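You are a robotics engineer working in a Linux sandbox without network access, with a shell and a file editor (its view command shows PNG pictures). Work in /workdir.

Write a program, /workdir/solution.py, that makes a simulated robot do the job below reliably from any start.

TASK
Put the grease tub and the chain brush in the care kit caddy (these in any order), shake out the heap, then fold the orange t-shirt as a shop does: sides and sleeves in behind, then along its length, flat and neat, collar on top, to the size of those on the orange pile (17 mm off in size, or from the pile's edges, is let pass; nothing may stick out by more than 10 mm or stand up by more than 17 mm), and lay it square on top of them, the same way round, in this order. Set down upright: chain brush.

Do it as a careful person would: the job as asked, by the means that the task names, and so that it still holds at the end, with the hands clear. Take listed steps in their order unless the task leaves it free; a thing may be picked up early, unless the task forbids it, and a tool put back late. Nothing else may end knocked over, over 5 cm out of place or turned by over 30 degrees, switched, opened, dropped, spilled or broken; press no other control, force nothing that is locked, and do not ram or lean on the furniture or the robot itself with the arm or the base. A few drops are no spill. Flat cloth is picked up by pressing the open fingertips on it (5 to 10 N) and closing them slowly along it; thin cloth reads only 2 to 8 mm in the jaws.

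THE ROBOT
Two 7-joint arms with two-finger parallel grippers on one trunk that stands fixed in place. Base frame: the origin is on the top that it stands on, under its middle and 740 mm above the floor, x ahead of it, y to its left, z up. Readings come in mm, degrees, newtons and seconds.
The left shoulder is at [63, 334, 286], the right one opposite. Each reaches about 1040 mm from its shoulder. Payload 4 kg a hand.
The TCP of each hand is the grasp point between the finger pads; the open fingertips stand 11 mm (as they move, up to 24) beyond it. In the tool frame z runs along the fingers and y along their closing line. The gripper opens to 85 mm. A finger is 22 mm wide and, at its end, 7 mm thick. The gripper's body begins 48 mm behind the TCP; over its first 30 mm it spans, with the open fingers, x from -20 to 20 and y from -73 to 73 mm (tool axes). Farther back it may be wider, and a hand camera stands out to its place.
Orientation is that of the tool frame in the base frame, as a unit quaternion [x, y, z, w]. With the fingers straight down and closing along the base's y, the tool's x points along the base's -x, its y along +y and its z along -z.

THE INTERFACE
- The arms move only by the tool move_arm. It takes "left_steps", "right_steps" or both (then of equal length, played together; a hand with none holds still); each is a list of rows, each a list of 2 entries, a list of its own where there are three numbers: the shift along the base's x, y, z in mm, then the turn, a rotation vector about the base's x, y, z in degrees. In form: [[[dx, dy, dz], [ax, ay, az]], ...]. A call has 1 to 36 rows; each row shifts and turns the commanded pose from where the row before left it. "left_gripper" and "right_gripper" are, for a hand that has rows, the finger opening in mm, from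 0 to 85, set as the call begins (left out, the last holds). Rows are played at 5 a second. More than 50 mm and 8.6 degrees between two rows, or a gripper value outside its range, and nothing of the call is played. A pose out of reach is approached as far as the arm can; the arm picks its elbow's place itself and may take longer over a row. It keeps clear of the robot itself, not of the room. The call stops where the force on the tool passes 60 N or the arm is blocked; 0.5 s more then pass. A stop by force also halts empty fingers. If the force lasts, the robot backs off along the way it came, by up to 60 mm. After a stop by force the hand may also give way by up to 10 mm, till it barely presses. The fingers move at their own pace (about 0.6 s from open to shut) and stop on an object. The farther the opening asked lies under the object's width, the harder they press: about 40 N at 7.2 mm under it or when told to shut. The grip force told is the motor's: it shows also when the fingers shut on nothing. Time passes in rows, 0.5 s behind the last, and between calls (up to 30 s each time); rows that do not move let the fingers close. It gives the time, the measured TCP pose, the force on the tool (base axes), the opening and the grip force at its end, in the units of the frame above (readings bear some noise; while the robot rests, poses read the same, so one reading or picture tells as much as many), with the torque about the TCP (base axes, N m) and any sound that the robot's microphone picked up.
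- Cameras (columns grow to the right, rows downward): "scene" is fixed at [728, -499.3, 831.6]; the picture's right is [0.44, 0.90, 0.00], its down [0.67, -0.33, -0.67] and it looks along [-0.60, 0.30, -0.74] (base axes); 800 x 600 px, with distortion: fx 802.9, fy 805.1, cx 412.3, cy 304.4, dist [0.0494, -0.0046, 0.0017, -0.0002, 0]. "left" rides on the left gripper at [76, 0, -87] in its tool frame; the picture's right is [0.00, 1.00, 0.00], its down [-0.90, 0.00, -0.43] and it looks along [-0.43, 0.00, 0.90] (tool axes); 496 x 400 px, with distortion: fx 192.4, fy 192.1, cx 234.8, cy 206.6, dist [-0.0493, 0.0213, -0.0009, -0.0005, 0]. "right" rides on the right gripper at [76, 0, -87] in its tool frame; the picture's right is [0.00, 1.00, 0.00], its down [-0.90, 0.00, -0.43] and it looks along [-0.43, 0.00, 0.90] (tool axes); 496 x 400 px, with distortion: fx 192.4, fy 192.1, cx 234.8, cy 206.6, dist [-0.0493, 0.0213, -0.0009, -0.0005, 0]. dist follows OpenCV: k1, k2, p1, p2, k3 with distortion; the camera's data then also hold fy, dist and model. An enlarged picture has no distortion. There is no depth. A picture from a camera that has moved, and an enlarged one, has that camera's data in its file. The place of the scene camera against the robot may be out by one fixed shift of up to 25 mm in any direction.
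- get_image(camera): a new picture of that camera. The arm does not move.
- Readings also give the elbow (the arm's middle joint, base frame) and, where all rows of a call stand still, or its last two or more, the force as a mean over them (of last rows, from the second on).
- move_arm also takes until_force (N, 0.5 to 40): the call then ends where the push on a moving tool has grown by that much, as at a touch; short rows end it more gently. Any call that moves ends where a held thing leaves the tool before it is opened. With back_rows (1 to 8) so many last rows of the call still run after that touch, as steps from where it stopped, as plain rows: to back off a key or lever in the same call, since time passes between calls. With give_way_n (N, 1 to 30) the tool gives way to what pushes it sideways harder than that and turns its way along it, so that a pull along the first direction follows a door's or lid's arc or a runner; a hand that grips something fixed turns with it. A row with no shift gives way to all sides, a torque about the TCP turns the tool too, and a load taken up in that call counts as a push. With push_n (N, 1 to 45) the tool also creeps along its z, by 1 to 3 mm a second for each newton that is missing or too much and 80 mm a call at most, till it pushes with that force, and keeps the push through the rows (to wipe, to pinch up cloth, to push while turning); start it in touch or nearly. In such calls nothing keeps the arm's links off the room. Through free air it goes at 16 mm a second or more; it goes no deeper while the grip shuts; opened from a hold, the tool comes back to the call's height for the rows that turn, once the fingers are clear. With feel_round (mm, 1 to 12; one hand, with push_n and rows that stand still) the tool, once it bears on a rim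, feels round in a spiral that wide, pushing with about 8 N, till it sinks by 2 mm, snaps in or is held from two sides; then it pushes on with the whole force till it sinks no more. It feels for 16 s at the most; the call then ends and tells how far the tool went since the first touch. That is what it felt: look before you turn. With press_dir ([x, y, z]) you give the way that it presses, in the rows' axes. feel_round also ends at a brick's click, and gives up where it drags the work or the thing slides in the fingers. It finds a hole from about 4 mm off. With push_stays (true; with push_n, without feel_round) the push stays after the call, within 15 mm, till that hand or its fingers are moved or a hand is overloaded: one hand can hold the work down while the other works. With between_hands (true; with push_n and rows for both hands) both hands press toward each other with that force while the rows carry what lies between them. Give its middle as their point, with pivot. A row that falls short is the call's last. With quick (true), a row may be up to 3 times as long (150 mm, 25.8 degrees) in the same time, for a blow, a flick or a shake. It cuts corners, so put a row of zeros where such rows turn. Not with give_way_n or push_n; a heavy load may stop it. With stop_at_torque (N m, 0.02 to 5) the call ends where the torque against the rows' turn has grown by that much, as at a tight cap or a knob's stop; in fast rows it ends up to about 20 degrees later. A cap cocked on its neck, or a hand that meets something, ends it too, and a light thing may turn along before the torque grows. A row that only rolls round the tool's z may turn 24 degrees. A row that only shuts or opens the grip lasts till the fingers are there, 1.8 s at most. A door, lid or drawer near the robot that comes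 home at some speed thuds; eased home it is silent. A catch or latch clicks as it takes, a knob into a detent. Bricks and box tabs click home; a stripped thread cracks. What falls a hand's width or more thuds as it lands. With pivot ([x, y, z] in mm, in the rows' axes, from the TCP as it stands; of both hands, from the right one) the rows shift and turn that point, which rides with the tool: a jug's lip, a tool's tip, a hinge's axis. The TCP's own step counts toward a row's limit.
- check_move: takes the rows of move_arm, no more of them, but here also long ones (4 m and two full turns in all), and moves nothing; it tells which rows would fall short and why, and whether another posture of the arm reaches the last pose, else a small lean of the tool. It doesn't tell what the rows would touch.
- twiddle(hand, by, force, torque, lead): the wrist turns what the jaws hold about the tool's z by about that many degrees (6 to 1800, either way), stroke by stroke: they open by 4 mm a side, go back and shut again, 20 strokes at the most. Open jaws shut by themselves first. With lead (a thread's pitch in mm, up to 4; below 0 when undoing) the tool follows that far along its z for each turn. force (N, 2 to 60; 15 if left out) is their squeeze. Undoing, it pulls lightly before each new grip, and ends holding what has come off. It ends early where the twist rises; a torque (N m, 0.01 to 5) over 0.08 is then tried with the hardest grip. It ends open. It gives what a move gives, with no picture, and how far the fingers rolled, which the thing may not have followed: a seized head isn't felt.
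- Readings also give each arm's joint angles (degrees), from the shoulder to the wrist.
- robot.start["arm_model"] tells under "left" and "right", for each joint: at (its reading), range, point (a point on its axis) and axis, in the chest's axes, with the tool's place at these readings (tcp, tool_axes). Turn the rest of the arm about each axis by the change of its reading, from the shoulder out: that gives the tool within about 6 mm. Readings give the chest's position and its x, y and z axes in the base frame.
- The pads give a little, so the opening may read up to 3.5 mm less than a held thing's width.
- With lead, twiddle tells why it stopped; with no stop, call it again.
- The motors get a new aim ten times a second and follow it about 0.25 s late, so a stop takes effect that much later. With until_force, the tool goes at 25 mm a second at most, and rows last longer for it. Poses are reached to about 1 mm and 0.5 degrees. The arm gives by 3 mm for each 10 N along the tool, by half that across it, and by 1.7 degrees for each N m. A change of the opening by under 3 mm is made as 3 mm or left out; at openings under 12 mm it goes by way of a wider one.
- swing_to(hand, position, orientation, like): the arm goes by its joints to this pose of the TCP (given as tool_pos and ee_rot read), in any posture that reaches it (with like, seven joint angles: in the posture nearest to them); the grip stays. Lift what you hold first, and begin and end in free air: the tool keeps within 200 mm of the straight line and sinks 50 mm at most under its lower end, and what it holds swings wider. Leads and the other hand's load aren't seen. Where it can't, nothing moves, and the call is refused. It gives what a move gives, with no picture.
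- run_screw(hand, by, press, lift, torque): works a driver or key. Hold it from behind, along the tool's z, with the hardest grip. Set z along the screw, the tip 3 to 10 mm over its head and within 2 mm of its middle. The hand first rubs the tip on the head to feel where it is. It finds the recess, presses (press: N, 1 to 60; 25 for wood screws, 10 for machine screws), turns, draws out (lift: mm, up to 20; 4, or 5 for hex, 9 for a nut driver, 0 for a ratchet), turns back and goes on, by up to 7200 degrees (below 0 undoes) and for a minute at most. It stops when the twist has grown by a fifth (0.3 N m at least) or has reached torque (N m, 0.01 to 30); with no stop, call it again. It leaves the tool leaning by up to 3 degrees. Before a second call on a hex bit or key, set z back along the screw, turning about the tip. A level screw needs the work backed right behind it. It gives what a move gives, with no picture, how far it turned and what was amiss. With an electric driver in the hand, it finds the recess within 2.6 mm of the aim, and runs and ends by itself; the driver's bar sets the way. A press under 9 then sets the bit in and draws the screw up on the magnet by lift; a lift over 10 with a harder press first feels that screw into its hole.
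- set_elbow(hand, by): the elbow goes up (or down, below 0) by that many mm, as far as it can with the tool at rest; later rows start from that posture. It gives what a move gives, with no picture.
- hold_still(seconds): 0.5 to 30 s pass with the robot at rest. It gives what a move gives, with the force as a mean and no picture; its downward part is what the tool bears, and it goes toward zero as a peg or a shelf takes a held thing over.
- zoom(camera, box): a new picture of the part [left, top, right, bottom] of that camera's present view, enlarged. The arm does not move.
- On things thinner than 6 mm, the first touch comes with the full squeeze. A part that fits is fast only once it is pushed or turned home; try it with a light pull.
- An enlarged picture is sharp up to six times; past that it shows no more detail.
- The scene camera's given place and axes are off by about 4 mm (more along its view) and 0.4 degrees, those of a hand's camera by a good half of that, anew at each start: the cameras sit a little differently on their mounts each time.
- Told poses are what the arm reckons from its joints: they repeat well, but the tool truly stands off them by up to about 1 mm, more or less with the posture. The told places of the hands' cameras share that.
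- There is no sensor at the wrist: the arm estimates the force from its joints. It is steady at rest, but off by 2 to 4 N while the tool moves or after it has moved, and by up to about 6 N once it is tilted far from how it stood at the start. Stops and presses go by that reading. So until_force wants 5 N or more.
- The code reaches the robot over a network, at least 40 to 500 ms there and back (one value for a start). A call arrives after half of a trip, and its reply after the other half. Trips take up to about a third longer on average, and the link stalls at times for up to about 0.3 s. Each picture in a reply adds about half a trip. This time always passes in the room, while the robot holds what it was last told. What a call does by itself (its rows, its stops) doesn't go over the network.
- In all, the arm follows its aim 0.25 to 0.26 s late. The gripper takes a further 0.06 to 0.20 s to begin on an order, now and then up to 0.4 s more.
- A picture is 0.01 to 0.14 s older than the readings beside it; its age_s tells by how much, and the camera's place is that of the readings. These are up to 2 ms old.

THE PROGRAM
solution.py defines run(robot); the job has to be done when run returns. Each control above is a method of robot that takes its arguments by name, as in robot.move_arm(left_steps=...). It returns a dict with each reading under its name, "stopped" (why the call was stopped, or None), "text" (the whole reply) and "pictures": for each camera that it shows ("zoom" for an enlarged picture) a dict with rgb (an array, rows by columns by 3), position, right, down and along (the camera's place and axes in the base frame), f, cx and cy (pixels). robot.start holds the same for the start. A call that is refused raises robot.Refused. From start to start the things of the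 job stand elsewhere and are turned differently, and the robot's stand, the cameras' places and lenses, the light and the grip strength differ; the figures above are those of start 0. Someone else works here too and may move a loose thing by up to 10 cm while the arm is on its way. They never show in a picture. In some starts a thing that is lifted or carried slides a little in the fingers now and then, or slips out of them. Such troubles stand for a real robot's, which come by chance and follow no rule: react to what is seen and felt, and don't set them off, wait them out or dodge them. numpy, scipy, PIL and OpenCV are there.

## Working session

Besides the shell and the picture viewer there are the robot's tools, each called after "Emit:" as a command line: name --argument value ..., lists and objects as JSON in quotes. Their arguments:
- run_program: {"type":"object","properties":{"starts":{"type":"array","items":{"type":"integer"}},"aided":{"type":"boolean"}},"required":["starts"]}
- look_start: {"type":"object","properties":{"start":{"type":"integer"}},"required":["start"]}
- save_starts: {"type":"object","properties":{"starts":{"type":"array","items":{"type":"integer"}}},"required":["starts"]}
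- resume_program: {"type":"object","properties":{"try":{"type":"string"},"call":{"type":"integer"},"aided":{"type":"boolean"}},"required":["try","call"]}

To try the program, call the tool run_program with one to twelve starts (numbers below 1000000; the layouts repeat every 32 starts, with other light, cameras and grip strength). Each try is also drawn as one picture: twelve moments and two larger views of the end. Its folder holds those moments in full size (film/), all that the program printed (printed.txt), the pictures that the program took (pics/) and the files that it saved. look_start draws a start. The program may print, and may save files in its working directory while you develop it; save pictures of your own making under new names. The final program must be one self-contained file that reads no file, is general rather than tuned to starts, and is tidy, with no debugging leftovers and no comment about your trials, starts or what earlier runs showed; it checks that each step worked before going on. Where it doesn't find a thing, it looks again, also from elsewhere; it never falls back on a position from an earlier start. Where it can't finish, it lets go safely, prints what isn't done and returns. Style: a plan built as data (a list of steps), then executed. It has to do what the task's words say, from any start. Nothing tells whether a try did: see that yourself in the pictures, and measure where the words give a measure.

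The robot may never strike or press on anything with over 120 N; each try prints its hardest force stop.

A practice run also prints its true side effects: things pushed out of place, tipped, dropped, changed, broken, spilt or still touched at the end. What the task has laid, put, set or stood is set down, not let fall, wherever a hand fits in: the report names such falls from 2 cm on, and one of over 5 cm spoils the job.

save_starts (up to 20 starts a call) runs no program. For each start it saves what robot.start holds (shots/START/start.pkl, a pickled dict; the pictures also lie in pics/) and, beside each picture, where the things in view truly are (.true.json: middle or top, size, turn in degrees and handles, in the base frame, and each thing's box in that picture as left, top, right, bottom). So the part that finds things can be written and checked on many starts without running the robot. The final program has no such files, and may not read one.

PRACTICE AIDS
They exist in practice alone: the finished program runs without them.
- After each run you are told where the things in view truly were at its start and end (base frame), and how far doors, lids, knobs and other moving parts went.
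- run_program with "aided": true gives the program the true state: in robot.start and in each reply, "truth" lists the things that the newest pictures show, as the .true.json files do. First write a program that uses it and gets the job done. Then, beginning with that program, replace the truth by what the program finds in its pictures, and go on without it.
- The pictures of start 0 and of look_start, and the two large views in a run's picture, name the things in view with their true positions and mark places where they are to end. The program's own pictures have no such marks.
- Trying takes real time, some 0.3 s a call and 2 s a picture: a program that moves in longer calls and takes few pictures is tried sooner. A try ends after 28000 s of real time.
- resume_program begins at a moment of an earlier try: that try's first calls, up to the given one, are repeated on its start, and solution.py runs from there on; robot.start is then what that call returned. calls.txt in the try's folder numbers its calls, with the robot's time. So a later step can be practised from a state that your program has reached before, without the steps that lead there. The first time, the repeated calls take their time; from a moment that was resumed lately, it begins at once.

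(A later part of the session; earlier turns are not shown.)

```bash
cd /workdir && cat src/i_pile.py src/y_plan.py src/z_dev.py
```

```text
# ---------------------------------------------------------------------------------------------
# Onto the pile
# ---------------------------------------------------------------------------------------------
PILE_AREA = ((-560.0, BENCH_EDGE), (-60.0, 220.0))
PILE_TOP, GRIP_AHEAD, TROUGH = 62.0, 14.0, 100.0


def pass_post(arms, direction, yaw):
    """Swings the left arm between its own foot and the post, to the given side of them."""
    arms.swing("left", np.array([*(FOOT["left"] + 235 * toward(direction)), 385, direction + yaw, 0, 0]))


def go_round(arms, first, last, yaw):
    arms.travel({"left": [*(FOOT["left"] + 235 * toward(first)), 385, first + yaw]})
    pass_post(arms, last, yaw)


def find_pile(job):
    arms = job.arms
    go_round(arms, -20, -100, -20)
    arms.travel({"left": viewpoint((-270, -30), 480, -120)})
    plan = arms.look("left").plan(*PILE_AREA, PILE_TOP - 10, 2)
    centre = plan.grid[cloth_mask(plan)].mean(0)
    arms.travel({"left": viewpoint(centre, 420, -120)})
    plan = close_look(arms, "left", centre - 190, centre + 190, PILE_TOP - 10)
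    mask = cloth_mask(plan)
    centre = plan.grid[mask].mean(0)
    fits = [fit_outline(plan, mask, FOLDED, Frame(centre + 113 * toward(angle), angle)) for angle in (60, 90, 120)]
    job.pile, misfit = min(fits, key=lambda fit: np.abs(fit[1]).mean())
    log("pile", job.pile.origin.round(), round(job.pile.angle, 1), np.abs(misfit).mean().round(1)) #DEV
    go_round(arms, -100, -20, -20)


def round_the_post(hand, poses):
    """The most that an elbow may swivel on the way to the pile: the right arm has to bend round the post."""
    return np.interp(poses[:, 2], [80, 190, 300], [-62, -45, -20] if hand == "right" else [17, 17, 17])


def package_outline(points, angle):
    """The frame (at the middle) and the size of the rectangle that a folded shirt fills."""
    def box(turn):
        return np.percentile(Frame((0, 0), turn).own(points), [2.5, 97.5], axis=0)

    angle = min(angle + np.arange(-14, 14.1, 0.5), key=lambda turn: np.prod(np.diff(box(turn), axis=0)))
    low, high = box(angle)
    return Frame(Frame((0, 0), angle).place(*(low + high) / 2), angle), (high - low) / 0.95


def abreast(frame, width, z):
    """Stops for both hands at the sides of a folded shirt."""
    return pair(frame.origin, frame.angle - 90, width, z, (frame.angle - 180, frame.angle))


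def take_package(job):
    """Pinches the folded shirt at both sides, just under its shoulders."""
    arms = job.arms
    plan, mask = survey(job, -110, 400, 16)
    middle, size = package_outline(plan.grid[opened(mask, 3)], job.shirt.angle)
    own = middle.own(plan.grid[opened(mask, 3)])
    sides = np.percentile(own[abs(own[:, 1] - GRIP_AHEAD) < 14, 0], [99.5, 0.5])
    log("package", middle.origin.round(), middle.angle, size.round(), sides.round()) #DEV
    width = sides[0] - sides[1] - 37
    line = Frame(middle.place(sides.mean(), GRIP_AHEAD), middle.angle)
    arms.travel({"left": [*line.place(130, 60), 240, line.angle - 180]}, grip=52)
    arms.travel({"right": [[330, 200, 240, 130], [*line.place(-110, -40), 200, line.angle]]}, grip=52)
    arms.steer(in_turn(abreast(line, width + 10, 100), abreast(line, width, 40)), round_the_post, cant=15)
    inward = {"left": -line.across, "right": line.across}
    arms.go({hand: grazing(arms.aim[hand], 52) for hand in HANDS}, step=10)
    for opening, by in ((40, 5), (28, 5), (15, 6), (0, 3)):
        arms.go({hand: grazing(moved(arms.aim[hand], by * inward[hand]), max(opening, 10)) for hand in HANDS}, grip=opening)
    shots(arms) #DEV
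    job.width = span(arms)
    arms.steer(in_turn(abreast(line, TROUGH + 10, 35), abreast(line, TROUGH, 80)), round_the_post, step=16)
    check_hold(arms, HANDS)
    job.shirt = line


def lay_on_pile(job):
    arms = job.arms
    width, goal = job.width, Frame(job.pile.place(0, GRIP_AHEAD - 110), job.pile.angle)

    def over_pile(*way):
        return in_turn(*[abreast(Frame(goal.place(0, y), goal.angle), apart, PILE_TOP + z) for y, z, apart in way])

    way = [job.shirt, Frame((10, 165), 130), Frame((-110, 85), 110), goal]
    arms.steer(in_turn(*[abreast(frame, TROUGH, z) for frame, z in zip(way, (220, 230, 220, 170))]), round_the_post, step=35, spacing=70)
    check_hold(arms, HANDS)
    shots(arms) #DEV
    arms.steer(over_pile((0, 55, TROUGH), (0, 32, (TROUGH + width) / 2 + 8), (0, 12, width + 10)), round_the_post, step=16)
    shots(arms) #DEV
    outward = {"left": goal.across, "right": -goal.across}
    arms.go({hand: [moved(arms.aim[hand], 10 * outward[hand], 2)] * 2 for hand in HANDS}, grip=44)
    arms.steer(over_pile((0, 70, width + 36), (30, 160, width + 50)), round_the_post, step=25, spacing=70)
    arms.steer({"right": [[-50, 110, 260, 120], [200, 150, 300, 120]]}, round_the_post, spacing=70)


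def turn_package(job):
    """Pinches the fold at both corners and turns the package over, so that its chest lies on top."""
    arms, shirt = job.arms, job.shirt
    own = cloth_points(job)
    sides = np.percentile(own[own[:, 1] < np.percentile(own[:, 1], 15), 0], [99.5, 0.5])
    grips = {hand: (x, own[abs(own[:, 0] - x) < 10, 1].min() + 8) for hand, x in zip(HANDS, sides + [-20, 20])}
    log("grips", np.round(list(grips.values())).tolist(), sides.round(), np.percentile(own[:, 1], 99.9).round()) #DEV
    yaws = {"left": shirt.angle + 90, "right": shirt.angle + 270}
    spots = {hand: (*shirt.place(x, y), yaws[hand]) for hand, (x, y) in grips.items()}
    arms.travel({"left": [[130, 300, 250, -20], [*spots["left"][:2], 100, yaws["left"]]],
                 "right": [[300, 60, 250, 130], [*spots["right"][:2], 100, yaws["right"]]]}, grip=38)
    take_edges(arms, spots, {hand: shirt.along for hand in HANDS}, 38, 1)

    def hands(*way):
        return {hand: [[*shirt.place(x, y + by), z, yaws[hand]] for by, z in way] for hand, (x, y) in grips.items()}

    arms.travel(hands((-15, 50), (-60, 125), (-90, 180), (-80, 208), (-45, 208), (-5, 180), (55, 130), (110, 76), (140, 40), (160, 16)), step=35)
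    check_hold(arms, HANDS)
    arms.grip(HANDS, 36)
    arms.travel(hands((162, 22), (186, 24), (186, 70)), step=12)
    job.shirt = Frame(shirt.place(sides.mean(), -262), shirt.angle + 180)
    arms.travel({"left": [moved(arms.aim["left"][:4], up=60), [*shirt.place(100, -200), 250, 0]],
                 "right": [moved(arms.aim["right"][:4], up=90), [380, 0, 260, 120]]})


def stereo(arms, centre, z, yaw, hand="left"):
    views = []
    for side in (0, -1, 1):
        arms.travel({hand: viewpoint(centre + side * 70 * left_of(toward(yaw)), z + 330, yaw)})
        if not side:
            arms.grip([hand], 60)
            arms.untwist(hand)
        corners = [[*(centre + [a, b]), z] for a in (-150, 150) for b in (-150, 150)]
        views.append(arms.look(hand, arms.look(hand).box_round(corners)))
    return views


def look_at_pile(job):
    stereo(job.arms, job.pile.place(0, -115), 80, -120)


# ---------------------------------------------------------------------------------------------
# The plan
# ---------------------------------------------------------------------------------------------
PLAN = [
    ("make room", make_room, ()),
    ("find the care kit", look_over_kit, ()),
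    ("put the grease tub in the caddy", stow, (TUB,)),
    ("put the chain brush in the caddy", stow, (BRUSH,)),
    ("open the heap", open_heap, ()),
    ("shake the shirt by its sleeves", shake_by_sleeves, ()),
    ("shake the shirt by its hem", shake_by_hem, ()),
    ("lay the shirt face down", lay_face_down, ()),
    ("fold the first side in", fold_side, (-1,)),
    ("fold the second side in", fold_side, (1,)),
    ("fold the shirt along its length", fold_length, ()),
    ("find the pile", find_pile, ()),
    ("lay the shirt on the pile", lay_on_pile, ()),
    ("look at the pile", look_at_pile, ()),
]


class Job:
    """What is known about the bench."""

    def __init__(self, robot):
        self.arms = Arms(robot)
        self.caddy, self.bottles, self.places = None, [], {}
        self.shirt, self.sight, self.pile = None, None, None


def run(robot):
    job = Job(robot)
    for name, action, arguments in PLAN:
        for attempt in range(3):
            log("==", name, "call", DEV.get("calls", 0), "pic", DEV["n"]) #DEV
            dev_save(job, name) #DEV
            try:
                action(job, *arguments)
                break
            except Trouble as trouble:
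                print("TROUBLE", name, trouble)
                log("TROUBLE", trouble) #DEV
                if action is not stow:
                    return
                job.arms.grip(["right"], arguments[0]["size"][0] + 20)
                job.arms.go({"right": backed_off(job.arms.aim["right"], 80)})
                look_over_kit(job)


import pickle, time, builtins
def log(*a):
    with open("log.txt", "a") as f: builtins.print(*a, file=f)
DEV = {"n": 0, "t": time.time(), "truth": None}
def dev_shirt(reply):
    for t in reply.get("truth") or []:
        if t["name"] == "orange t-shirt":
            DEV["truth"] = t
            return t
def dev_corners():
    t = DEV["truth"]
    return np.array([BENCH.T @ c for c in t["own_corners"] + [t["neck"]]])
def trace_move(arms, chains, first, reply, before, options):
    for line in reply["text"].split("\n"):
        if not line.startswith(("left_", "right_", "time_s", "chest", "left joints", "right joints", "stopped in row 1 (", "stops so")):
            log("   >", line[:200])
    n = len(next(iter(chains.values()))[first:first + 37])
    full = {h: chains[h][first:first + 37] if h in chains else np.tile(arms.aim[h], (n, 1)) for h in HANDS}
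    sw = {h: np.linspace(arms.chain[h].swivel(before[h]), arms.chain[h].swivel(arms.joints(h)), n) for h in HANDS}
    DEV["calls"] = DEV.get("calls", 0) + 1
    for h in chains:
        c = full[h]
        cl = clearances(h, c, arms.gap(h), sw[h], arms.things, arm_balls(other(h), full[other(h)], arms.gap(other(h)), sw[other(h)])[0])
        tight = {k: (int(v.min()), int(v.argmin())) for k, v in cl.items() if v.min() < 10}
        q = arms.measured(h)
        log("#%d %s %2d r%3.0f t%.1f" % (DEV["calls"], h[0], len(c) - 1, time.time() - DEV["t"], reply["time_s"]), np.round(q).astype(int).tolist(),
              "e%.1f" % norm(q[:3] - arms.aim[h][:3]), "F", np.round(arms.force(h)).astype(int).tolist(), "gap", arms.gap(h),
              options or "", "sw%d" % np.degrees(sw[h][-1]), "q", " ".join("%d" % j for j in arms.joints(h)), ("TIGHT %s" % tight) if tight else "")
    DEV["t"] = time.time()
def trace_picture(arms, camera, box, reply):
    DEV["n"] += 1
    DEV["calls"] = DEV.get("calls", 0) + 1
    t = dev_shirt(reply)
    log("#%d pic" % DEV["calls"], DEV["n"], camera, "zoom" if box is not None else "", *([np.round(dev_corners()).astype(int).tolist(), "open", t["lies_open"], "top", t["top_z"]] if t else []))
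    p = dict(reply["pictures"][camera if box is None else "zoom"])
    p["rgb"] = cv2.imencode(".png", p["rgb"])[1]
    pickle.dump({"pic": p, "truth": reply.get("truth"), "aim": arms.aim, "camera": camera}, open("p%03d.pkl" % DEV["n"], "wb"))
    DEV["t"] = time.time()
def dev_draw(name, plan, mask=None, points=(), lines=()):
    im = np.ascontiguousarray(plan.rgb[:, :, ::-1])
    if mask is not None:
        cv2.drawContours(im, cv2.findContours(mask.astype(np.uint8), cv2.RETR_LIST, cv2.CHAIN_APPROX_NONE)[0], -1, (255, 255, 0), 1)
    px = lambda p: np.round((np.asarray(p)[..., :2] - plan.low) / plan.scale).astype(np.int32)
    for l in lines:
        cv2.polylines(im, [px(l)], True, (255, 0, 0), 1)
    for p in points:
        cv2.circle(im, tuple(px(p).tolist()), 4, (0, 255, 0), -1)
    cv2.imwrite("d%03d_%s.jpg" % (DEV["n"], name), im[::-1])

def dev_thing(robot, name, key="centre"):
    for t in robot.start.get("truth") or []:
        if t["name"] == name and key in t:
            return BENCH.T @ t[key]
def dev_variant(robot, n):
    return int(abs(robot.start["left_tool_pos"][0] + robot.start["right_tool_pos"][1]) * 10) % n

def dev_save(job, name):
    fr = lambda f: None if f is None else (f.origin.round(1).tolist(), round(float(f.angle), 2))
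    state = {"name": name, "call": DEV.get("calls", 0), "time": job.arms.reading["time_s"], "caddy": fr(job.caddy), "bottles": [(c.round().tolist(), h) for c, h in job.bottles],
             "places": {k: fr(f) for k, f in job.places.items()}, "shirt": fr(job.shirt), "pile": fr(job.pile),
             "aim": {h: q.round(2).tolist() for h, q in job.arms.aim.items()}}
    with open("states.txt", "a") as f: builtins.print(repr(state), file=f)
def dev_job(robot, run='', name=''):
    dev_resume(robot)
    job = Job(robot)
    st = min([s for s in DEV_STATES if run in s['run'] and name in s['name']], key=lambda s: sum(norm(np.array(s["aim"][h][:3]) - job.arms.aim[h][:3]) for h in HANDS) + abs(s.get("time", robot.start["time_s"]) - robot.start["time_s"]) * 100)
    fr = lambda f: None if f is None else Frame(*f)
    job.caddy, job.shirt, job.pile = fr(st["caddy"]), fr(st["shirt"]), fr(st["pile"])
    job.bottles = [(np.array(c), h) for c, h in st["bottles"]]
    job.places = {k: fr(f) for k, f in st["places"].items()}
    job.arms.things = kit_rods(job)
    DEV["calls"] = st["call"]; DEV["start"] = st["run"]
    log("resumed", st["run"], st["name"], st["call"], robot.start["time_s"])
    return job
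def dev_resume(robot, arms=None):
    if "arm_model" not in robot.start:
        robot.start["arm_model"] = DEV_MODEL
DEV_MODEL = {'left': {'at': [46.39, 37.13, 1.99, 43.58, -1.21, 99.3, 134.96], 'range': [[-175.0, 175.0], [-126.0, 126.0], [-175.0, 175.0], [2.0, 145.0], [-175.0, 175.0], [-117.0, 117.0], [-175.0, 175.0]], 'point': [[60.0, 330.0, -128.3], [63.9, 333.7, 0.0], [156.1, 246.2, 167.8], [239.2, 149.7, 335.4], [380.1, -0.3, 369.0], [453.9, -74.3, 386.1], [453.8, -74.5, 218.6]], 'axis': [[0.0, 0.0, -1.0], [0.7241, 0.6897, 0.0], [0.4163, -0.4371, 0.7973], [0.7046, 0.7093, 0.0209], [0.6977, -0.6978, 0.1618], [0.7071, 0.7071, 0.0001], [0.0001, 0.0, -1.0]], 'slides': [False, False, False, False, False, False, False], 'tcp': [453.8, -74.5, 76.6], 'tool_axes': [[-1.0, -0.0006, -0.0001], [-0.0006, 1.0, 0.0], [0.0001, 0.0, -1.0]]}, 'right': {'at': [-13.77, 17.53, 31.51, 77.56, -9.08, 87.4, -135.48], 'range': [[-175.0, 175.0], [-126.0, 126.0], [-175.0, 175.0], [2.0, 145.0], [-175.0, 175.0], [-117.0, 117.0], [-175.0, 175.0]], 'point': [[60.0, -330.0, -128.3], [58.7, -335.2, 0.0], [118.7, -356.5, 200.6], [184.7, -367.0, 400.3], [337.6, -508.4, 389.8], [413.2, -582.5, 385.0], [413.3, -582.3, 217.6]], 'axis': [[0.0, 0.0, 1.0], [0.238, 0.9713, 0.0], [-0.2925, 0.0717, -0.9536], [0.6869, 0.7095, -0.1574], [-0.7126, 0.7001, 0.0453], [0.7008, 0.7134, 0.0003], [-0.0002, -0.0002, 1.0]], 'slides': [False, False, False, False, False, False, False], 'tcp': [413.4, -582.3, 75.5], 'tool_axes': [[-1.0, -0.0005, -0.0002], [-0.0005, 1.0, 0.0002], [0.0002, 0.0002, -1.0]]}}


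def shots(arms, down=200, half=130):
    q = (arms.aim["left"] + arms.aim["right"]) / 2
    arms.look("scene", arms.look("scene").box_round([[q[0] + a, q[1] + b, z] for a in (-half, half) for b in (-half, half) for z in (max(q[2] - down, 0), q[2] + 20)]))


def bench_check(job):
    arms = job.arms
    stereo(arms, job.shirt.place(0, -110), 20, -90)
    arms.look("scene", arms.look("scene").box_round([[*job.shirt.place(a, b), z] for a in (-130, 130) for b in (-250, 30) for z in (0, 50)]))
    log("CENTRE", *job.shirt.place(0, -110).round(), job.shirt.angle, "first", DEV["n"] - 6)


def pile_check(job):
    arms = job.arms
    look_at_pile(job)
    arms.look("scene", arms.look("scene").box_round([[*job.pile.place(a, b), z] for a in (-130, 130) for b in (-250, 30) for z in (0, 110)]))
    log("PILE", DEV["n"] - 6)
```

```bash
cd /workdir && cat src/c_vision.py src/e_shirt.py src/g_spread.py
```

```text
# ---------------------------------------------------------------------------------------------
# Pictures
# ---------------------------------------------------------------------------------------------
class View:
    """A picture with its camera, in the bench frame."""

    def __init__(self, picture):
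        self.rgb = np.ascontiguousarray(picture["rgb"])
        self.eye = BENCH.T @ picture["position"]
        self.axes = np.array([picture["right"], picture["down"], picture["along"]]) @ BENCH
        self.matrix = np.array([[picture["f"], 0, picture["cx"]],
                                [0, picture.get("fy", picture["f"]), picture["cy"]], [0, 0, 1.0]])
        self.dist = np.zeros(5) if picture.get("dist") is None else np.array(picture["dist"], float)

    def project(self, points):
        local = (np.asarray(points, float) - self.eye) @ self.axes.T
        depth = np.maximum(local[..., 2], 1e-3)
        x, y = np.clip(local[..., 0] / depth, -3, 3), np.clip(local[..., 1] / depth, -3, 3)
        k1, k2, p1, p2, k3 = self.dist
        r2 = x * x + y * y
        gain = 1 + np.minimum(r2, 3) * (k1 + np.minimum(r2, 3) * (k2 + np.minimum(r2, 3) * k3))
        x, y = (x * gain + 2 * p1 * x * y + p2 * (r2 + 2 * x * x),
                y * gain + p1 * (r2 + 2 * y * y) + 2 * p2 * x * y)
        return np.stack([x, y], -1) * np.diag(self.matrix)[:2] + self.matrix[:2, 2]

    def rays(self, pixels):
        flat = cv2.undistortPoints(np.asarray(pixels, float).reshape(-1, 1, 2), self.matrix, self.dist)[:, 0]
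        return np.column_stack([flat, np.ones(len(flat))]) @ self.axes

    def on_level(self, pixels, z):
        rays = self.rays(pixels)
        return (self.eye + rays * ((z - self.eye[2]) / np.minimum(rays[:, 2:], -1e-3)))[:, :2]

    def box_round(self, points, border=6):
        pixels = self.project(points)
        size = self.rgb.shape[1::-1]
        return [*np.clip(pixels.min(0) - border, 0, size), *np.clip(pixels.max(0) + border, 0, size)]

    def plan(self, low, high, z, scale=1.0):
        return Plan(self, low, high, z, scale)


class Plan:
    """A picture laid onto the level z, seen from above: columns along u, rows along v."""

    def __init__(self, view, low, high, z, scale):
        self.low, self.scale, self.eye, self.z = np.array(low, float), scale, view.eye, z
        u, v = np.meshgrid(np.arange(low[0], high[0], scale), np.arange(low[1], high[1], scale))
        pixels = view.project(np.stack([u, v, np.full_like(u, z)], -1)).astype(np.float32)
        self.grid = np.stack([u, v], -1)
        self.rgb = cv2.remap(view.rgb, pixels[..., 0], pixels[..., 1], cv2.INTER_LINEAR)
        self.seen = np.all((pixels > 1) & (pixels < np.array(view.rgb.shape[1::-1]) - 2), -1)

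    def place(self, pixels):
        return self.low + np.asarray(pixels, float) * self.scale

    def sample(self, image, points, order=1):
        index = (np.asarray(points) - self.low) / self.scale
        return ndimage.map_coordinates(image, [index[..., 1], index[..., 0]], order=order, mode="nearest")


def disc(radius):
    size = 2 * int(round(radius)) + 1
    return cv2.getStructuringElement(cv2.MORPH_ELLIPSE, (size, size))


def opened(mask, radius):
    return cv2.morphologyEx(mask.astype(np.uint8), cv2.MORPH_OPEN, disc(radius)) > 0


def closed(mask, radius):
    return cv2.morphologyEx(mask.astype(np.uint8), cv2.MORPH_CLOSE, disc(radius)) > 0


def closed_grey(image, radius):
    return cv2.morphologyEx(image, cv2.MORPH_CLOSE, disc(radius))


def grown(mask, radius):
    return cv2.dilate(mask.astype(np.uint8), disc(radius)) > 0


def blobs(mask, least):
    """The connected parts of a mask with at least so many pixels, the largest first."""
    count, labels, stats, _ = cv2.connectedComponentsWithStats(mask.astype(np.uint8))
    order = 1 + np.argsort(-stats[1:, cv2.CC_STAT_AREA])
    return [labels == k for k in order if stats[k, cv2.CC_STAT_AREA] >= least]


def warm_hue(rgb):
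    """Hue from red (0) to yellow (1), saturation and redness of each pixel."""
    r, g, b = cv2.split(cv2.GaussianBlur(rgb, (0, 0), 0.8).astype(np.float32))
    return (g - b) / np.maximum(r - b, 1), (r - b) / np.maximum(r, 1), r


def orange(rgb):
    hue, saturation, red = warm_hue(rgb)
    return (hue < 0.46) & (hue > 0.05) & (saturation > 0.5) & (red > 38)


def cloth_mask(plan):
    """The largest orange patch of a plan, its print included."""
    parts = blobs(opened(orange(plan.rgb) & plan.seen, 1), 400 / plan.scale ** 2)
    if not parts:
        raise Trouble("the shirt is not in view")
    return ndimage.binary_fill_holes(closed(parts[0], 3 / plan.scale))


def cloth_tip(plan, mask, direction, sharp=0.0):
    """The corner that reaches farthest in a direction, and the way it points.
    sharp favours pointed corners over round folds."""
    mask = opened(mask, 1.5 / plan.scale)
    points = plan.grid[mask]
    score = points @ unit(direction)
    if sharp:
        score += sharp * plan.scale * ndimage.distance_transform_edt(~opened(mask, 22 / plan.scale))[mask]
    tip = points[score > score.max() - 2].mean(0)
    for _ in range(2):
        near = points[norm(points - tip) < 28]
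        outward = unit(tip - near.mean(0))
        reach = near @ outward
        tip = near[reach > reach.max() - 1].mean(0)
    return tip, outward


def lowest_hanging(view, xy, top):
    """The height of the lower end of the cloth that hangs from the place xy."""
    rows, columns = np.nonzero(opened(orange(view.rgb), 1))
    if len(rows) < 50:
        raise Trouble("no shirt hangs from the hand")
    rays = view.rays(np.column_stack([columns, rows]))
    reach = (rays[:, :2] @ (xy - view.eye[:2])) / np.sum(rays[:, :2] ** 2, 1)
    points = view.eye + rays * reach[:, None]
    near = (reach > 0) & (norm(points[:, :2] - xy) < 110) & (points[:, 2] < top)
    if near.sum() < 50:
        raise Trouble("no shirt hangs from the hand")
    return np.sort(points[near, 2])[5]


def relief(views, points, levels, window=7):
    """The height at each of a grid of places: the level at which the views agree best."""
    def grain(view, z):
        pixels = view.project(np.dstack([points, np.full(points.shape[:2], z)])).astype(np.float32)
        grey = np.log(cv2.remap(view.rgb, pixels[..., 0], pixels[..., 1], cv2.INTER_LINEAR).sum(2) + 30.0)
        detail = ndimage.gaussian_filter(grey, 0.8) - ndimage.gaussian_filter(grey, 3.5)
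        return detail / np.sqrt(ndimage.gaussian_filter(detail ** 2, window / 2) + 1e-6)

    scores = []
    for z in levels:
        first, *others = [grain(view, z) for view in views]
        scores.append(ndimage.gaussian_filter(first * sum(others), window))
    scores = ndimage.gaussian_filter1d(scores, 1, axis=0)
    return ndimage.median_filter(np.asarray(levels)[np.argmax(scores, 0)], 7)


# ---------------------------------------------------------------------------------------------
# The shirt's own frame: x across it, y from the hem to the collar, the origin at the collar's top
# ---------------------------------------------------------------------------------------------
HALF_BODY, BODY_LENGTH, NECK_HALF = 157.0, 440.0, 55.0


class Frame:
    """A place and a direction on the bench."""

    def __init__(self, origin, angle):
        self.origin, self.angle = np.array(origin, float), angle
        self.along = toward(angle)
        self.across = left_of(self.along)

    def place(self, x, y):
        return self.origin + np.multiply.outer(x, self.across) + np.multiply.outer(y, self.along)

    def own(self, points):
        return (np.asarray(points) - self.origin) @ np.column_stack([self.across, self.along])


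def depth_map(plan, mask):
    """How far each place lies inside a patch (mm), below zero outside it."""
    inside, outside = ndimage.distance_transform_edt(mask), ndimage.distance_transform_edt(~mask)
    return ndimage.gaussian_filter(np.where(mask, inside - 0.5, 0.5 - outside), 1) * plan.scale


def fit_outline(plan, mask, outline, guess):
    """The frame in which the points of an outline lie best on the patch's edge, and how far off each is."""
    depth = depth_map(plan, mask)

    def misfit(p):
        return plan.sample(depth, Frame(p[:2], p[2]).place(*outline.T))

    p = [*guess.origin, guess.angle]
    for scale in (15, 4):
        p = least_squares(misfit, p, loss="cauchy", f_scale=scale, x_scale=[1, 1, 0.3], diff_step=1e-3).x
    return Frame(p[:2], p[2]), misfit(p)


def both_sides(*lines):
    half = np.vstack([np.linspace(a, b, int(norm(np.subtract(b, a)) / 10) + 2) for a, b in lines])
    return np.vstack([half, half * [-1, 1]])


SPREAD = both_sides([(HALF_BODY, -395), (HALF_BODY, -215)], [(NECK_HALF + 15, -13), (130, -38)], [(0, -6), (30, -4)])
FOLDED = both_sides([(89, -190), (89, -35)], [(0, -217), (65, -216)], [(66, -13), (82, -22)], [(0, -13), (25, -11)])


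# ---------------------------------------------------------------------------------------------
# From the heap to the flat shirt
# ---------------------------------------------------------------------------------------------
CLOTH_AREA = ((-90.0, -130.0), (520.0, WALL))
LAY_ANGLE, HEM_SPAN = -17.0, 292.0


def make_room(job):
    """Takes the left hand out of the right one's way."""
    job.arms.travel({"left": [[200, 300, 356, -90], [-50, 180, 306, -60]]}, grip=40)
    job.arms.untwist("left")


def free_length(job):
    """How far along the wall the bench is clear of the care kit."""
    return min([centre[0] for centre, height in job.bottles if height > 50] + [job.caddy.origin[0] - CADDY_SIZE[0] / 2 - 20])


def find_heap(job):
    """A close look at the heap, from above."""
    arms = job.arms
    arms.things = kit_rods(job)
    arms.travel({"right": [330, 100, 376, 90]}, grip=40)
    arms.untwist("right")
    plan = arms.look("right").plan(*CLOTH_AREA, 20, 2)
    centre = plan.grid[cloth_mask(plan)].mean(0)
    arms.travel({"right": viewpoint(centre + [-20, 30], 360, 100)})
    plan = close_look(arms, "right", centre - 180, centre + 180)
    return plan, cloth_mask(plan)


def open_heap(job):
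    """Lifts the heap by a sleeve and by a fold, and draws it out so that the other sleeve lies free."""
    arms = job.arms
    plan, mask = find_heap(job)
    centre = plan.grid[mask].mean(0)
    tip, tip_out = cloth_tip(plan, mask, toward(113), 3)
    fold, fold_out = cloth_tip(plan, mask, toward(heading(tip - centre) + 80))
    dev_draw("heap", plan, mask, [tip, fold]) #DEV
    tip, fold = tip - 11 * tip_out, fold - 15 * fold_out
    left_yaw = nearest_yaw("left", fold, heading(fold_out), 0)
    right_yaw = nearest_yaw("right", tip, heading(tip_out), 90)
    arms.travel({"right": [centre[0] + 130, 250, 250, 100], "left": [*fold, 150, left_yaw]})
    take_edges(arms, {"left": (*fold, left_yaw)}, {"left": -fold_out}, 40)
    aside = fold + 10 * fold_out
    arms.travel({"left": [*aside, 12, left_yaw], "right": [*tip, 100, right_yaw]})
    take_edges(arms, {"right": (*tip, right_yaw)}, {"right": -tip_out}, 34)
    arms.travel({"left": [[*aside, 76, left_yaw], [max(centre[0] - 150, 20), 250, 236, 0], [60, 260, 476, 0], [60, 120, 476, 0]],
                 "right": [[*(tip + [10, -10]), 86, right_yaw], [centre[0] + 110, 290, 236, 45], [390, 260, 476, 0], [390, 120, 476, 0]]})
    arms.travel({"left": [[60, 150, 416, 0], [60, 380, 176, 0], [70, 385, 21, 0]],
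                 "right": [[390, 150, 416, 0], [390, 380, 176, 0], [380, 380, 116, 0]]}, step=40)
    check_hold(arms, HANDS)
    arms.grip(["left"], 40)


def shake_by_sleeves(job):
    """Takes the other sleeve as well, shakes the shirt and lays it down with its hem to the wall."""
    arms = job.arms
    arms.travel({"left": [moved(arms.aim["left"][:4], (-5, -10), 105), viewpoint((140, 150), 330, -60)]})
    plan = close_look(arms, "left", (0, 20), (330, 330))
    mask = cloth_mask(plan)
    tip, out = cloth_tip(plan, mask, (-0.2, -1), 1)
    dev_draw("apex", plan, mask, [tip, tip - 15 * out]) #DEV
    spot = tip - 14 * out
    yaw = nearest_yaw("left", spot, heading(out), 60)
    arms.travel({"left": [*spot, 150, yaw]})
    take_edges(arms, {"left": (*spot, yaw)}, {"left": -out}, 40)
    arms.travel({"left": [[*spot, 146, yaw], [-30, 290, 406, 0]], "right": [[400, 350, 226, 0], [440, 290, 406, 0]]})
    shake(arms, toward(90))
    way = [(355, 376), (350, 345), (290, 300), (180, 186)]
    arms.travel({"left": [[-30, v, z, 0] for v, z in way] + [[-10, 195, 15, 0]],
                 "right": [[440, v, z, 0] for v, z in way] + [[min(free_length(job), 410), 205, 15, 0]]}, step=40)
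    check_hold(arms, HANDS)
    arms.grip(HANDS, 40)


def shake_by_hem(job):
    """Takes the hem's corners and shakes the shirt out."""
    arms = job.arms
    arms.travel({"left": [moved(arms.aim["left"][:4], up=120), viewpoint((200, 320), 380, -90)],
                 "right": [moved(arms.aim["right"][:4], up=140), [440, 150, 200, 100]]})
    plan = close_look(arms, "left", (-30, 200), (450, WALL))
    mask = cloth_mask(plan)
    corners = {hand: cloth_tip(plan, mask, (0.6 * side, 1), 1)[0] for hand, side in zip(HANDS, (-1, 1))}
    dev_draw("hem", plan, mask, list(corners.values())) #DEV
    log("hem span", norm(corners["right"] - corners["left"])) #DEV
    along = unit(corners["right"] - corners["left"])
    spots = {hand: (*(corners[hand] + side * 12 * along - left_of(along)), heading(along) + turn)
             for hand, side, turn in (("left", 1, 0), ("right", -1, 180))}
    arms.travel({hand: [u, v, 130, yaw] for hand, (u, v, yaw) in spots.items()})
    arms.untwist("right")
    take_edges(arms, spots, {hand: -left_of(along) for hand in HANDS})
    middle, yaws = min(190, free_length(job) - 215), (0, 180)
    arms.travel(in_turn(pair((middle, 340), 0, HEM_SPAN - 7, 150, yaws), pair((middle, 300), 0, HEM_SPAN, 480, yaws)))
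    shake(arms, toward(90))
    check_hold(arms, HANDS)


def lay_face_down(job):
    """Lays the hanging shirt along the bench, collar first."""
    arms = job.arms
    line = Frame((np.interp(free_length(job), [353, 403, 503], [-42, -15, 60]), 243), LAY_ANGLE)

    def hands(centre, z, turn=LAY_ANGLE - 90):
        return pair(centre, turn, HEM_SPAN, z, (turn, turn + 180))

    arms.travel(in_turn(hands((200, 230), 480, -20), hands((200, 230), 480, -40), hands((200, 220), 480, -60),
                        hands((215, 210), 480, -80), hands((250, 190), 480, -95), hands(line.place(0, 350), 470)))
    arms.travel(in_turn(hands(line.place(0, 410), 450), hands(line.place(0, 410), 425)), step=15)
    arms.travel(in_turn(*[hands(line.place(x, y), z) for x, y, z in ((0, 300, 360), (15, 140, 225), (10, 30, 80), (0, -12, 6))]), step=45)
    check_hold(arms, HANDS)
    arms.grip(HANDS, 40)
    job.shirt = Frame(line.place(0, BODY_LENGTH - 25), LAY_ANGLE)
    plan, mask = survey(job)
    job.shirt, misfit = fit_outline(plan, mask, SPREAD, job.shirt)
    log("frame", job.shirt.origin.round(), round(job.shirt.angle, 1), "misfit", np.percentile(np.abs(misfit), [50, 80, 95]).round(1)) #DEV


def survey(job, y=-220, height=520, z=6.0):
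    """Takes both hands away from the shirt and looks at it from above."""
    arms = job.arms
    arms.travel({"left": [moved(arms.aim["left"][:4], up=100), viewpoint(job.shirt.place(0, y) - [0, 25], height, -90)],
                 "right": [moved(arms.aim["right"][:4], up=130), [450, -40, 260, 20]]})
    for hand in HANDS:
        arms.untwist(hand, 25)
    plan = close_look(arms, "left", np.add(CLOTH_AREA[0], [-60, 0]), CLOTH_AREA[1], z)
    job.sight = plan, cloth_mask(plan)
    return job.sight
```

```bash
cd /workdir && cat src/f_kit.py; cat two.sh go.sh stages.py hm2.py pics.py mkstate.py; cat ex25.py
```

```text
# ---------------------------------------------------------------------------------------------
# Finding the care kit
# ---------------------------------------------------------------------------------------------
CADDY_SIZE, CADDY_RIM, TRAY_OFFSET, TRAY_HALF, TRAY_FLOOR = (180.0, 268.0), 22.0, -44.0, 85.0, 4.0
BENCH_EDGE = -250.0


def balanced(plan):
    """The plan's colours as shares of the bench top's grey."""
    rgb = cv2.GaussianBlur(plan.rgb, (0, 0), 0.8).astype(np.float32) + 1
    plain = rgb[plan.seen & (rgb.min(2) > 0.7 * rgb.max(2)) & (rgb[..., 1] < 1.09 * rgb.mean(2))]
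    level = plain.sum(1)
    low, high = np.percentile(level, [70, 92])
    return rgb / np.median(plain[(level >= low) & (level <= high)], 0)


def seen_at(plan, image, offset):
    """What each place of a plan finds in an image, so far away from itself."""
    shift = np.column_stack([np.eye(2), -np.asarray(offset) / plan.scale])
    return cv2.warpAffine(image, shift, image.shape[::-1], borderMode=cv2.BORDER_REPLICATE)


def summit(plan, score):
    peak = plan.grid.reshape(-1, 2)[np.argmax(score)]
    return plan.grid[(score >= 0.9 * score.max()) & (norm(plan.grid - peak) < 8)].mean(0)


def boxes(plan, mask, least):
    """Middle, direction of the long side, width and length of each patch."""
    for part in blobs(mask & plan.seen & (plan.grid[..., 1] > BENCH_EDGE), least):
        centre, (a, b), angle = cv2.minAreaRect(plan.grid[part].astype(np.float32))
        yield Frame(centre, (angle + 90 * (b > a)) % 180), min(a, b), max(a, b), part


def best_box(plan, mask, size, tolerance):
    found = [(np.hypot(width - size[0], length - size[1]), frame)
             for frame, width, length, _ in boxes(plan, mask, 0.4 * size[0] * size[1])]
    misfit, frame = min(found, key=lambda item: item[0], default=(np.inf, None))
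    return frame if misfit < tolerance else None


def find_caddy(view, low, high):
    """The caddy: a box of its size that is darker than the bench on all four sides."""
    plan = view.plan(low, high, CADDY_RIM, 2)
    grey = np.log(cv2.GaussianBlur(plan.rgb, (0, 0), 0.7).max(2) + 10.0).astype(np.float32)
    best, found = 0.08, None
    for angle in range(60, 121, 3):
        sides = []
        for turn, reach, length in ((0, *CADDY_SIZE[::-1]), (90, *CADDY_SIZE), (180, *CADDY_SIZE[::-1]), (270, *CADDY_SIZE)):
            out = toward(angle + turn)
            step = np.clip(seen_at(plan, grey, 6 * out) - seen_at(plan, grey, -4 * out), -0.2, 0.5)
            sides.append(np.mean([seen_at(plan, step, reach / 2 * out + share * length * left_of(out))
                                  for share in np.linspace(-0.45, 0.45, 10)], 0))
        score = (np.min(sides, 0) + np.mean(sides, 0)) / 2 * (np.min(sides, 0) > 0.04)
        if score.max() > best:
            best, found = score.max(), Frame(summit(plan, score), angle)
    log("caddy", round(best, 2)) #DEV
    return found


def find_brush(view, low, high, z=35.0):
    """The brush's wooden back."""
    plan = view.plan(low, high, z)
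    colour = balanced(plan)
    r, g, b = cv2.split(colour)
    hue = (g - b) / np.maximum(r - b, 0.01)
    wood = opened((r - b > 0.22 * r) & (r > 0.35) & (hue > 0.3) & (hue < 0.74), 3)
    for part in blobs(wood, 500):
        wood[part] = r[part] > 0.82 * np.percentile(r[part], 70)
    return best_box(plan, opened(wood, 2), (20, 60), 16)


def find_tub(view, low, high, z=38.0):
    """The tub's lid: a round white patch that is brighter than all round it."""
    plan = view.plan(low, high, z)
    colour = balanced(plan)
    white = cv2.GaussianBlur(closed_grey(colour.min(2), 3), (0, 0), 0.8)
    steps = [np.clip(seen_at(plan, white, 17 * toward(angle)) - seen_at(plan, white, 23.5 * toward(angle)), -0.1, 0.25)
             for angle in range(0, 360, 15)]
    roundness = (np.mean(steps, 0) + np.percentile(steps, 25, axis=0)) / 2
    lettered = cv2.blur(np.clip(colour[..., 0] - colour[..., 1:].max(2), 0, 0.15), (21, 21)) > 0.004
    score = roundness * (1 + lettered) * (cv2.erode(white, disc(14)) > 0.8) * plan.seen * (plan.grid[..., 1] > BENCH_EDGE)
    DEV["tub"] = (score.max(), score[norm(plan.grid - summit(plan, score)) > 25].max()) #DEV
    return Frame(summit(plan, score), 90) if score.max() > 0.15 else None


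def find_bottles(view, low, high):
    """Middles and heights of the green and blue bottles and their caps."""
    plan = view.plan(low, high, 20)
    r, g, b = cv2.split(balanced(plan))
    strong = np.maximum(g, b)
    vivid = opened((strong - r > 0.5 * strong) & (strong - r > 0.17) | (strong - r > 0.24), 2)
    for _, width, length, part in boxes(plan, closed(vivid, 3), 80):
        if length < 90:
            tall = width > 25
            seen = view.project([*plan.grid[part].mean(0), plan.z])
            yield view.on_level(seen, 58 if tall else 18)[0], 98 if tall else 20


# ---------------------------------------------------------------------------------------------
# Putting things in the caddy
# ---------------------------------------------------------------------------------------------
KIT_AREA = ((220.0, BENCH_EDGE), (780.0, 200.0))
TUB = {"name": "grease tub", "find": find_tub, "size": (40, 40, 38), "turns": range(0, 360, 15), "spot": (-30, 35)}
BRUSH = {"name": "chain brush", "find": find_brush, "size": (20, 60, 36), "turns": (0, 180), "spot": (25, -30)}


def bottle_rods(centre, height):
    if height < 50:
        return [upright_rod(centre, height, 9)]
    return [upright_rod(centre, 0.7 * height, 17), upright_rod(centre, height, 6)]


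def caddy_rods(caddy):
    corners = caddy.place(np.array([-1, 1, 1, -1, -1]) * (CADDY_SIZE[0] / 2 - 4), np.array([-1, -1, 1, 1, -1]) * (CADDY_SIZE[1] / 2 - 4))
    return [[*a, CADDY_RIM - 5, *b, CADDY_RIM - 5, 5] for a, b in zip(corners, corners[1:])]


def thing_rods(thing, frame):
    width, length, height = thing["size"]
    ends = frame.place(0, np.array([-1, 1]) * (length - width + 1) / 2)
    return [[*ends[0], z, *ends[1], z, width / 2 + 2] for z in (width / 2, height - width / 3)]


def look_over_kit(job):
    """Finds the caddy, the bottles and the things that belong in the caddy."""
    arms = job.arms
    for centre, height, yaw in (((490, -40), 470, 90), ((540, -60), 430, 60), ((450, -20), 500, 110)):
        arms.travel({"right": [moved(arms.aim["right"][:4], up=max(150 - arms.aim["right"][2], 0)), viewpoint(centre, height, yaw)]})
        arms.untwist("right")
        view = close_view(arms, "right", *KIT_AREA, CADDY_RIM)
        caddy = find_caddy(view, *KIT_AREA)
        bottles = list(find_bottles(view, *KIT_AREA))
        places = {thing["name"]: thing["find"](view, *KIT_AREA) for thing in (TUB, BRUSH)}
        if caddy and all(places.values()):
            job.caddy, job.bottles, job.places = caddy, bottles, places
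            return
    raise Trouble("the caddy, the tub or the brush is not in view")


def kit_rods(job, but=None):
    rods = caddy_rods(job.caddy) + [rod for bottle in job.bottles for rod in bottle_rods(*bottle)]
    return np.array(rods + [rod for thing in (TUB, BRUSH) if thing is not but for rod in thing_rods(thing, job.places[thing["name"]])])


def in_tray(job, frame):
    return np.all(np.abs(job.caddy.own(frame.origin) - [0, TRAY_OFFSET]) < TRAY_HALF - 15)


def backed_off(q, by):
    """The pose drawn back along the fingers."""
    back = np.array(q, float)
    back[..., :3] -= by * tool_axes(q)[..., 2]
    return back


def choose_grasp(arms, thing, frame, opening):
    """The clearest way to take a standing thing by its sides."""
    yaws = [in_range("right", frame.origin, frame.angle + turn) for turn in thing["turns"]]
    poses = np.vstack([with_leans([*frame.origin, z, yaw]) for yaw in yaws for z in (12, 18, 24)])
    sideways = np.abs(np.sum(poses[:, 4:] * left_of(toward(poses[:, 3])).T, 1))
    cost = sum(arms.strain("right", backed_off(poses, by), opening, 0, arms.other_arm("right")) for by in (0, 30)) / 2
    cost += 3 * sideways + 0.8 * poses[:, 2] + 0.04 * np.abs(poses[:, 3] - arms.aim["right"][3])
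    return poses[np.argmin(cost)]


def hover_over(job, thing, opening):
    """Brings the open hand over a thing, until a last look shows it still in place. Gives the grasp."""
    arms, frame = job.arms, job.places[thing["name"]]
    for _ in range(4):
        grasp = choose_grasp(arms, thing, frame, opening)
        hover = backed_off(grasp, 80)
        above = backed_off(grasp, 170)
        arms.travel({"right": [[*arms.aim["right"][:3], above[3]], moved(above[:4], up=60)]}, grip=opening)
        arms.go({"right": above})
        arms.untwist("right")
        arms.go({"right": hover})
        area = frame.origin - 130, frame.origin + 130
        seen = thing["find"](arms.look("right"), *area)
        log("hover", thing["name"], grasp.round(), seen and (seen.origin - frame.origin).round(1)) #DEV
        if seen is None:
            raise Trouble("the %s is no longer where it was seen" % thing["name"])
        shift, turn = seen.origin - frame.origin, wrap(2 * (seen.angle - frame.angle)) / 2
        if norm(shift) < 9 and abs(turn) < 10:
            return moved(grasp, shift)
        frame = seen
    raise Trouble("the %s does not stay in place" % thing["name"])


def carrying_height(job, thing, start, end):
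    """How high a thing has to be lifted to pass over all that stands on its way."""
    way = np.linspace(start, end, 30)
    tops = [rod[5] + rod[6] for rod in kit_rods(job, thing)
            if norm(way[:, None] - np.linspace(rod[:2], rod[3:5], 20)).min() < rod[6] + thing["size"][1] / 2 + 4]
    return max(tops + [CADDY_RIM]) + 12


def stow(job, thing):
    """Stands a thing in the caddy's tray, and looks whether it is there."""
    arms, width = job.arms, thing["size"][0]
    if in_tray(job, job.places[thing["name"]]):
        return
    arms.things = kit_rods(job, thing)
    opening = width + 20
    grasp = hover_over(job, thing, opening)
    if arms.go({"right": [backed_off(grasp, 45), grasp]}, step=5, until_force=7):
        raise Trouble("the fingers met something on their way to the %s" % thing["name"])
    arms.grip(["right"], width - 7, rows=3)
    if abs(arms.gap("right") - width) > 5:
        raise Trouble("the %s is not in the jaws" % thing["name"])
    spot = job.caddy.place(thing["spot"][0], thing["spot"][1] + TRAY_OFFSET)
    lifted = moved(grasp, up=carrying_height(job, thing, grasp[:2], spot))
    over = moved(lifted, spot - grasp[:2])
    arms.go({"right": [lifted, lifted, over, over]}, step=35)
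    arms.go({"right": moved(grasp, spot - grasp[:2], TRAY_FLOOR - 4)}, step=5, until_force=7)
    arms.grip(["right"], opening)
    arms.go({"right": backed_off(arms.aim["right"], 110)})
    look_over_kit(job)
    if not in_tray(job, job.places[thing["name"]]):
        raise Trouble("the %s is not in the caddy" % thing["name"])
#!/bin/bash
# two.sh RUN [pics] : all bench and pile checks of a run side by side
rm -f v/a.png v/b.png; date; grep -v "pic \|^#" runs/$1/log.txt | cut -c1-170 | tail -${N:-8}; grep "^#" runs/$1/log.txt | grep "TIGHT\|>" | sed 's/ sw.*TIGHT/ TIGHT/' | cut -c1-150 | tail -${T:-4}; tail -3 runs/$1/printed.txt | cut -c1-200
A=""
while read -r k a b c d e; do
  if [ "$k" = CENTRE ]; then A="$A $1:$e,$((e+2)),$((e+4)):$a,$b,$c"; else A="$A $1:$a,$((a+2)),$((a+4)):pile"; fi
done < <(grep "^CENTRE\|^PILE" runs/$1/log.txt)
[ -n "$A" ] && python3 hm2.py $A
[ -n "$2" ] && python3 plus.py $1:$2 2>/dev/null
true
#!/bin/bash
# go.sh RUN [extra pics]: log digest + relief montage
rm -f v/a.png; date; grep -v "pic \|^#" runs/$1/log.txt | cut -c1-170 | tail -${N:-12}; grep "^#" runs/$1/log.txt | grep "TIGHT\|>" | sed 's/ sw.*TIGHT/ TIGHT/' | cut -c1-150 | tail -8; cat runs/$1/printed.txt | tail -5
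F=$(grep -a "first" runs/$1/log.txt | tail -1 | awk '{print $NF}')
if grep -q CENTRE runs/$1/log.txt; then ./look.sh $1 $F b; else ./look.sh $1 $F; fi
[ -n "$2" ] && python3 plus.py $1:$2
"stages.py RUN scale which starts... : the shirt before the named steps (in its own frame), and the end on the pile"
from dev import *
import sys,re
run_,sc,which=sys.argv[1],float(sys.argv[2]),sys.argv[3]
dirs=[d for d in sorted(glob.glob('runs/%s_start*'%run_),key=lambda d:int(d.split('start')[1])) if len(sys.argv)<5 or d.split('start')[1] in sys.argv[4:]]
def flat(v,F,x0,x1,y0,y1,z):
    X,Y=np.meshgrid(np.arange(x1,x0,-sc),np.arange(y1,y0,-sc)); P=F.place(X,Y)
    px=v.project(np.dstack([P,np.full_like(X,z)])).astype(np.float32); im=cv2.GaussianBlur(v.rgb,(0,0),0.4*sc); im=bgr(cv2.remap(im,px[...,0],px[...,1],cv2.INTER_LINEAR))
    m=orange(im[:,:,::-1]); g=200/max(np.median(im[...,2][m]) if m.any() else 200,60)
    return np.clip(im*g,0,255).astype(np.uint8),(lambda x,y:(int((x1-x)/sc),int((y1-y)/sc)))
def pile_frame(r,n):
    for m in range(n,0,-1):
        ts=[t for t in load(r,m)[1]['truth'] or [] if t['name'].startswith('folded') and t['centre'][2]>45]
        if ts: return Frame((BENCH.T@ts[0]['centre'])[:2],135+ts[0]['yaw'])
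rows=[]
for d in dirs:
    r=d[5:]; L=open(d+'/log.txt').read(); S=[eval(l) for l in open(d+'/states.txt')]
    pics={m[0]:int(m[1]) for m in re.findall(r'== (.*) call \d+ pic (\d+)',L)}; st={s['name']:s for s in S}
    ims=[]
    for key,name,box,z in (('a','fold the first side in',(-270,270,-470,30),6),('b','fold the second side in',(-130,270,-470,30),8),('c','fold the shirt along its length',(-130,130,-470,30),10),('d','find the pile',(-130,130,-260,30),16)):
        if key in which and name in pics and pics[name]:
            im,px=flat(load(r,pics[name])[0],Frame(*st[name]['shirt']),*box,z)
            cv2.rectangle(im,px(92,-2),px(-92,-224),(255,255,0),1); ims.append(im)
    if 'e' in which:
        last=len(glob.glob(d+'/p0*.pkl')); F=pile_frame(r,last)
        if F and last>5 and load(r,last)[1]['aim']['left'][0]<-80:
            im,px=flat(load(r,last-4)[0],F,-150,150,-160,150,78); cv2.rectangle(im,px(92,108),px(-92,-114),(255,255,0),1); ims.append(im)
    if ims:
        h=max(i.shape[0] for i in ims); row=np.hstack([np.pad(i,((0,h-i.shape[0]),(0,2),(0,0))) for i in ims]); cv2.putText(row,r.split('start')[1],(3,16),0,0.6,(0,255,255),2); rows.append(row)
w=max(r.shape[1] for r in rows); h=max(r.shape[0] for r in rows); rows=[np.pad(r,((0,h+2-r.shape[0]),(0,w-r.shape[1]),(0,0))) for r in rows]
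n=max(1,min(len(rows),1750//w)); rows+=[rows[0]*0]*(-len(rows)%n)
cv2.imwrite('v/a.png',np.vstack([np.hstack(rows[i:i+n]) for i in range(0,len(rows),n)]))
"hm.py 'u,v,angle' z0 run:n,n,n ... : relief about a centre"
from dev import *
import sys
ims=[];lab=[]
for a in sys.argv[1:]:
    r,ns,w=a.split(':'); a=r+':'+ns; vs=[load(r,int(n))[0] for n in ns.split(',')]; z0=62 if w=='pile' else 0
    if w=='pile':
        t=[t for t in load(r,int(ns.split(',')[0]))[1]['truth'] if t['name'].startswith('folded') and t['centre'][2]>45][0]; F=Frame((BENCH.T@t['centre'])[:2],135+t['yaw'])
    else: u,v_,ang=eval(w); F=Frame((u,v_),ang)
    X,Y=np.meshgrid(np.arange(-130,130,1.),np.arange(150,-150,-1.)); P=F.place(-X,Y)
    t0=time.time(); H=relief(vs,P,np.arange(z0-4,z0+62,1.5))
    px=vs[0].project(np.dstack([P,ndimage.gaussian_filter(H,3)])).astype(np.float32); rgb=cv2.remap(vs[0].rgb,px[...,0],px[...,1],cv2.INTER_CUBIC)
    m=ndimage.binary_fill_holes(closed(orange(rgb),4)); inner=~grown(~m,8)
    print(a,'%.1fs'%(time.time()-t0),'pct 5,25,50,75,95,99.5',np.percentile(H[inner]-z0,[5,25,50,75,95,99.5]).round(0))
    c=cv2.applyColorMap(np.clip((H-z0)*255/50,0,255).astype(np.uint8),cv2.COLORMAP_TURBO); c[~m]//=4
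    for im in (bgr(rgb),c):
        im=cv2.resize(im,None,fx=1.5,fy=1.5); cv2.rectangle(im,(int((130-92)*1.5),int((150-108)*1.5)),(int((130+92)*1.5),int((150+114)*1.5)),(255,255,255),1); ims.append(im); lab.append(a)
    for y in range(45,280,30):
        for x in range(50,220,32): cv2.putText(ims[-1],'%d'%(H[y,x]-z0),(int(x*1.5)-7,int(y*1.5)+4),0,0.4,(0,0,0),1)
cv2.imwrite('v/a.png',mont(ims,min(4,len(ims)),1,lab))
"montage of pictures: run:n run:n ..."
from dev import *
import sys
ims=[];lab=[]
sc=float(sys.argv[1])
for a in sys.argv[2:]:
    r,n=a.split(':')
    for d in sorted(glob.glob('runs/'+r+('' if 'start' in r else '_*'))):
        for k in n.split(','):
            try: im=bgr(load(d[5:],int(k))[0].rgb)
            except FileNotFoundError: continue
            f=sc*min(800/im.shape[1],600/im.shape[0]); ims.append(cv2.resize(im,None,fx=f,fy=f,interpolation=cv2.INTER_AREA)); lab.append(d[5:]+':'+k)
cv2.imwrite('v/a.png',mont(ims,min(len(ims),int(1650/(800*sc))),1,lab))
import sys,glob
S=[]
for r in sys.argv[1:]:
    for d in glob.glob('runs/'+r+('' if 'start' in r else '_*')):
        T={int(l.split()[0]):float(l.split()[1]) for l in open(d+'/calls.txt') if l[0].isdigit()}
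        for l in open(d+'/states.txt'):
            s=eval(l); s['run']=d[5:]
            if s['call'] in T and s['caddy']: s.setdefault('time',T[s['call']]); S.append(s)
open('states_.py','w').write('\nDEV_STATES = '+repr(S)+'\n')


def run(robot):
    job = dev_job(robot, "048", "folded"); arms = job.arms
    take_package(job)
    dev_save(job, "held")
    lay_on_pile(job)
    dev_save(job, "laid")
    pile_check(job)
```

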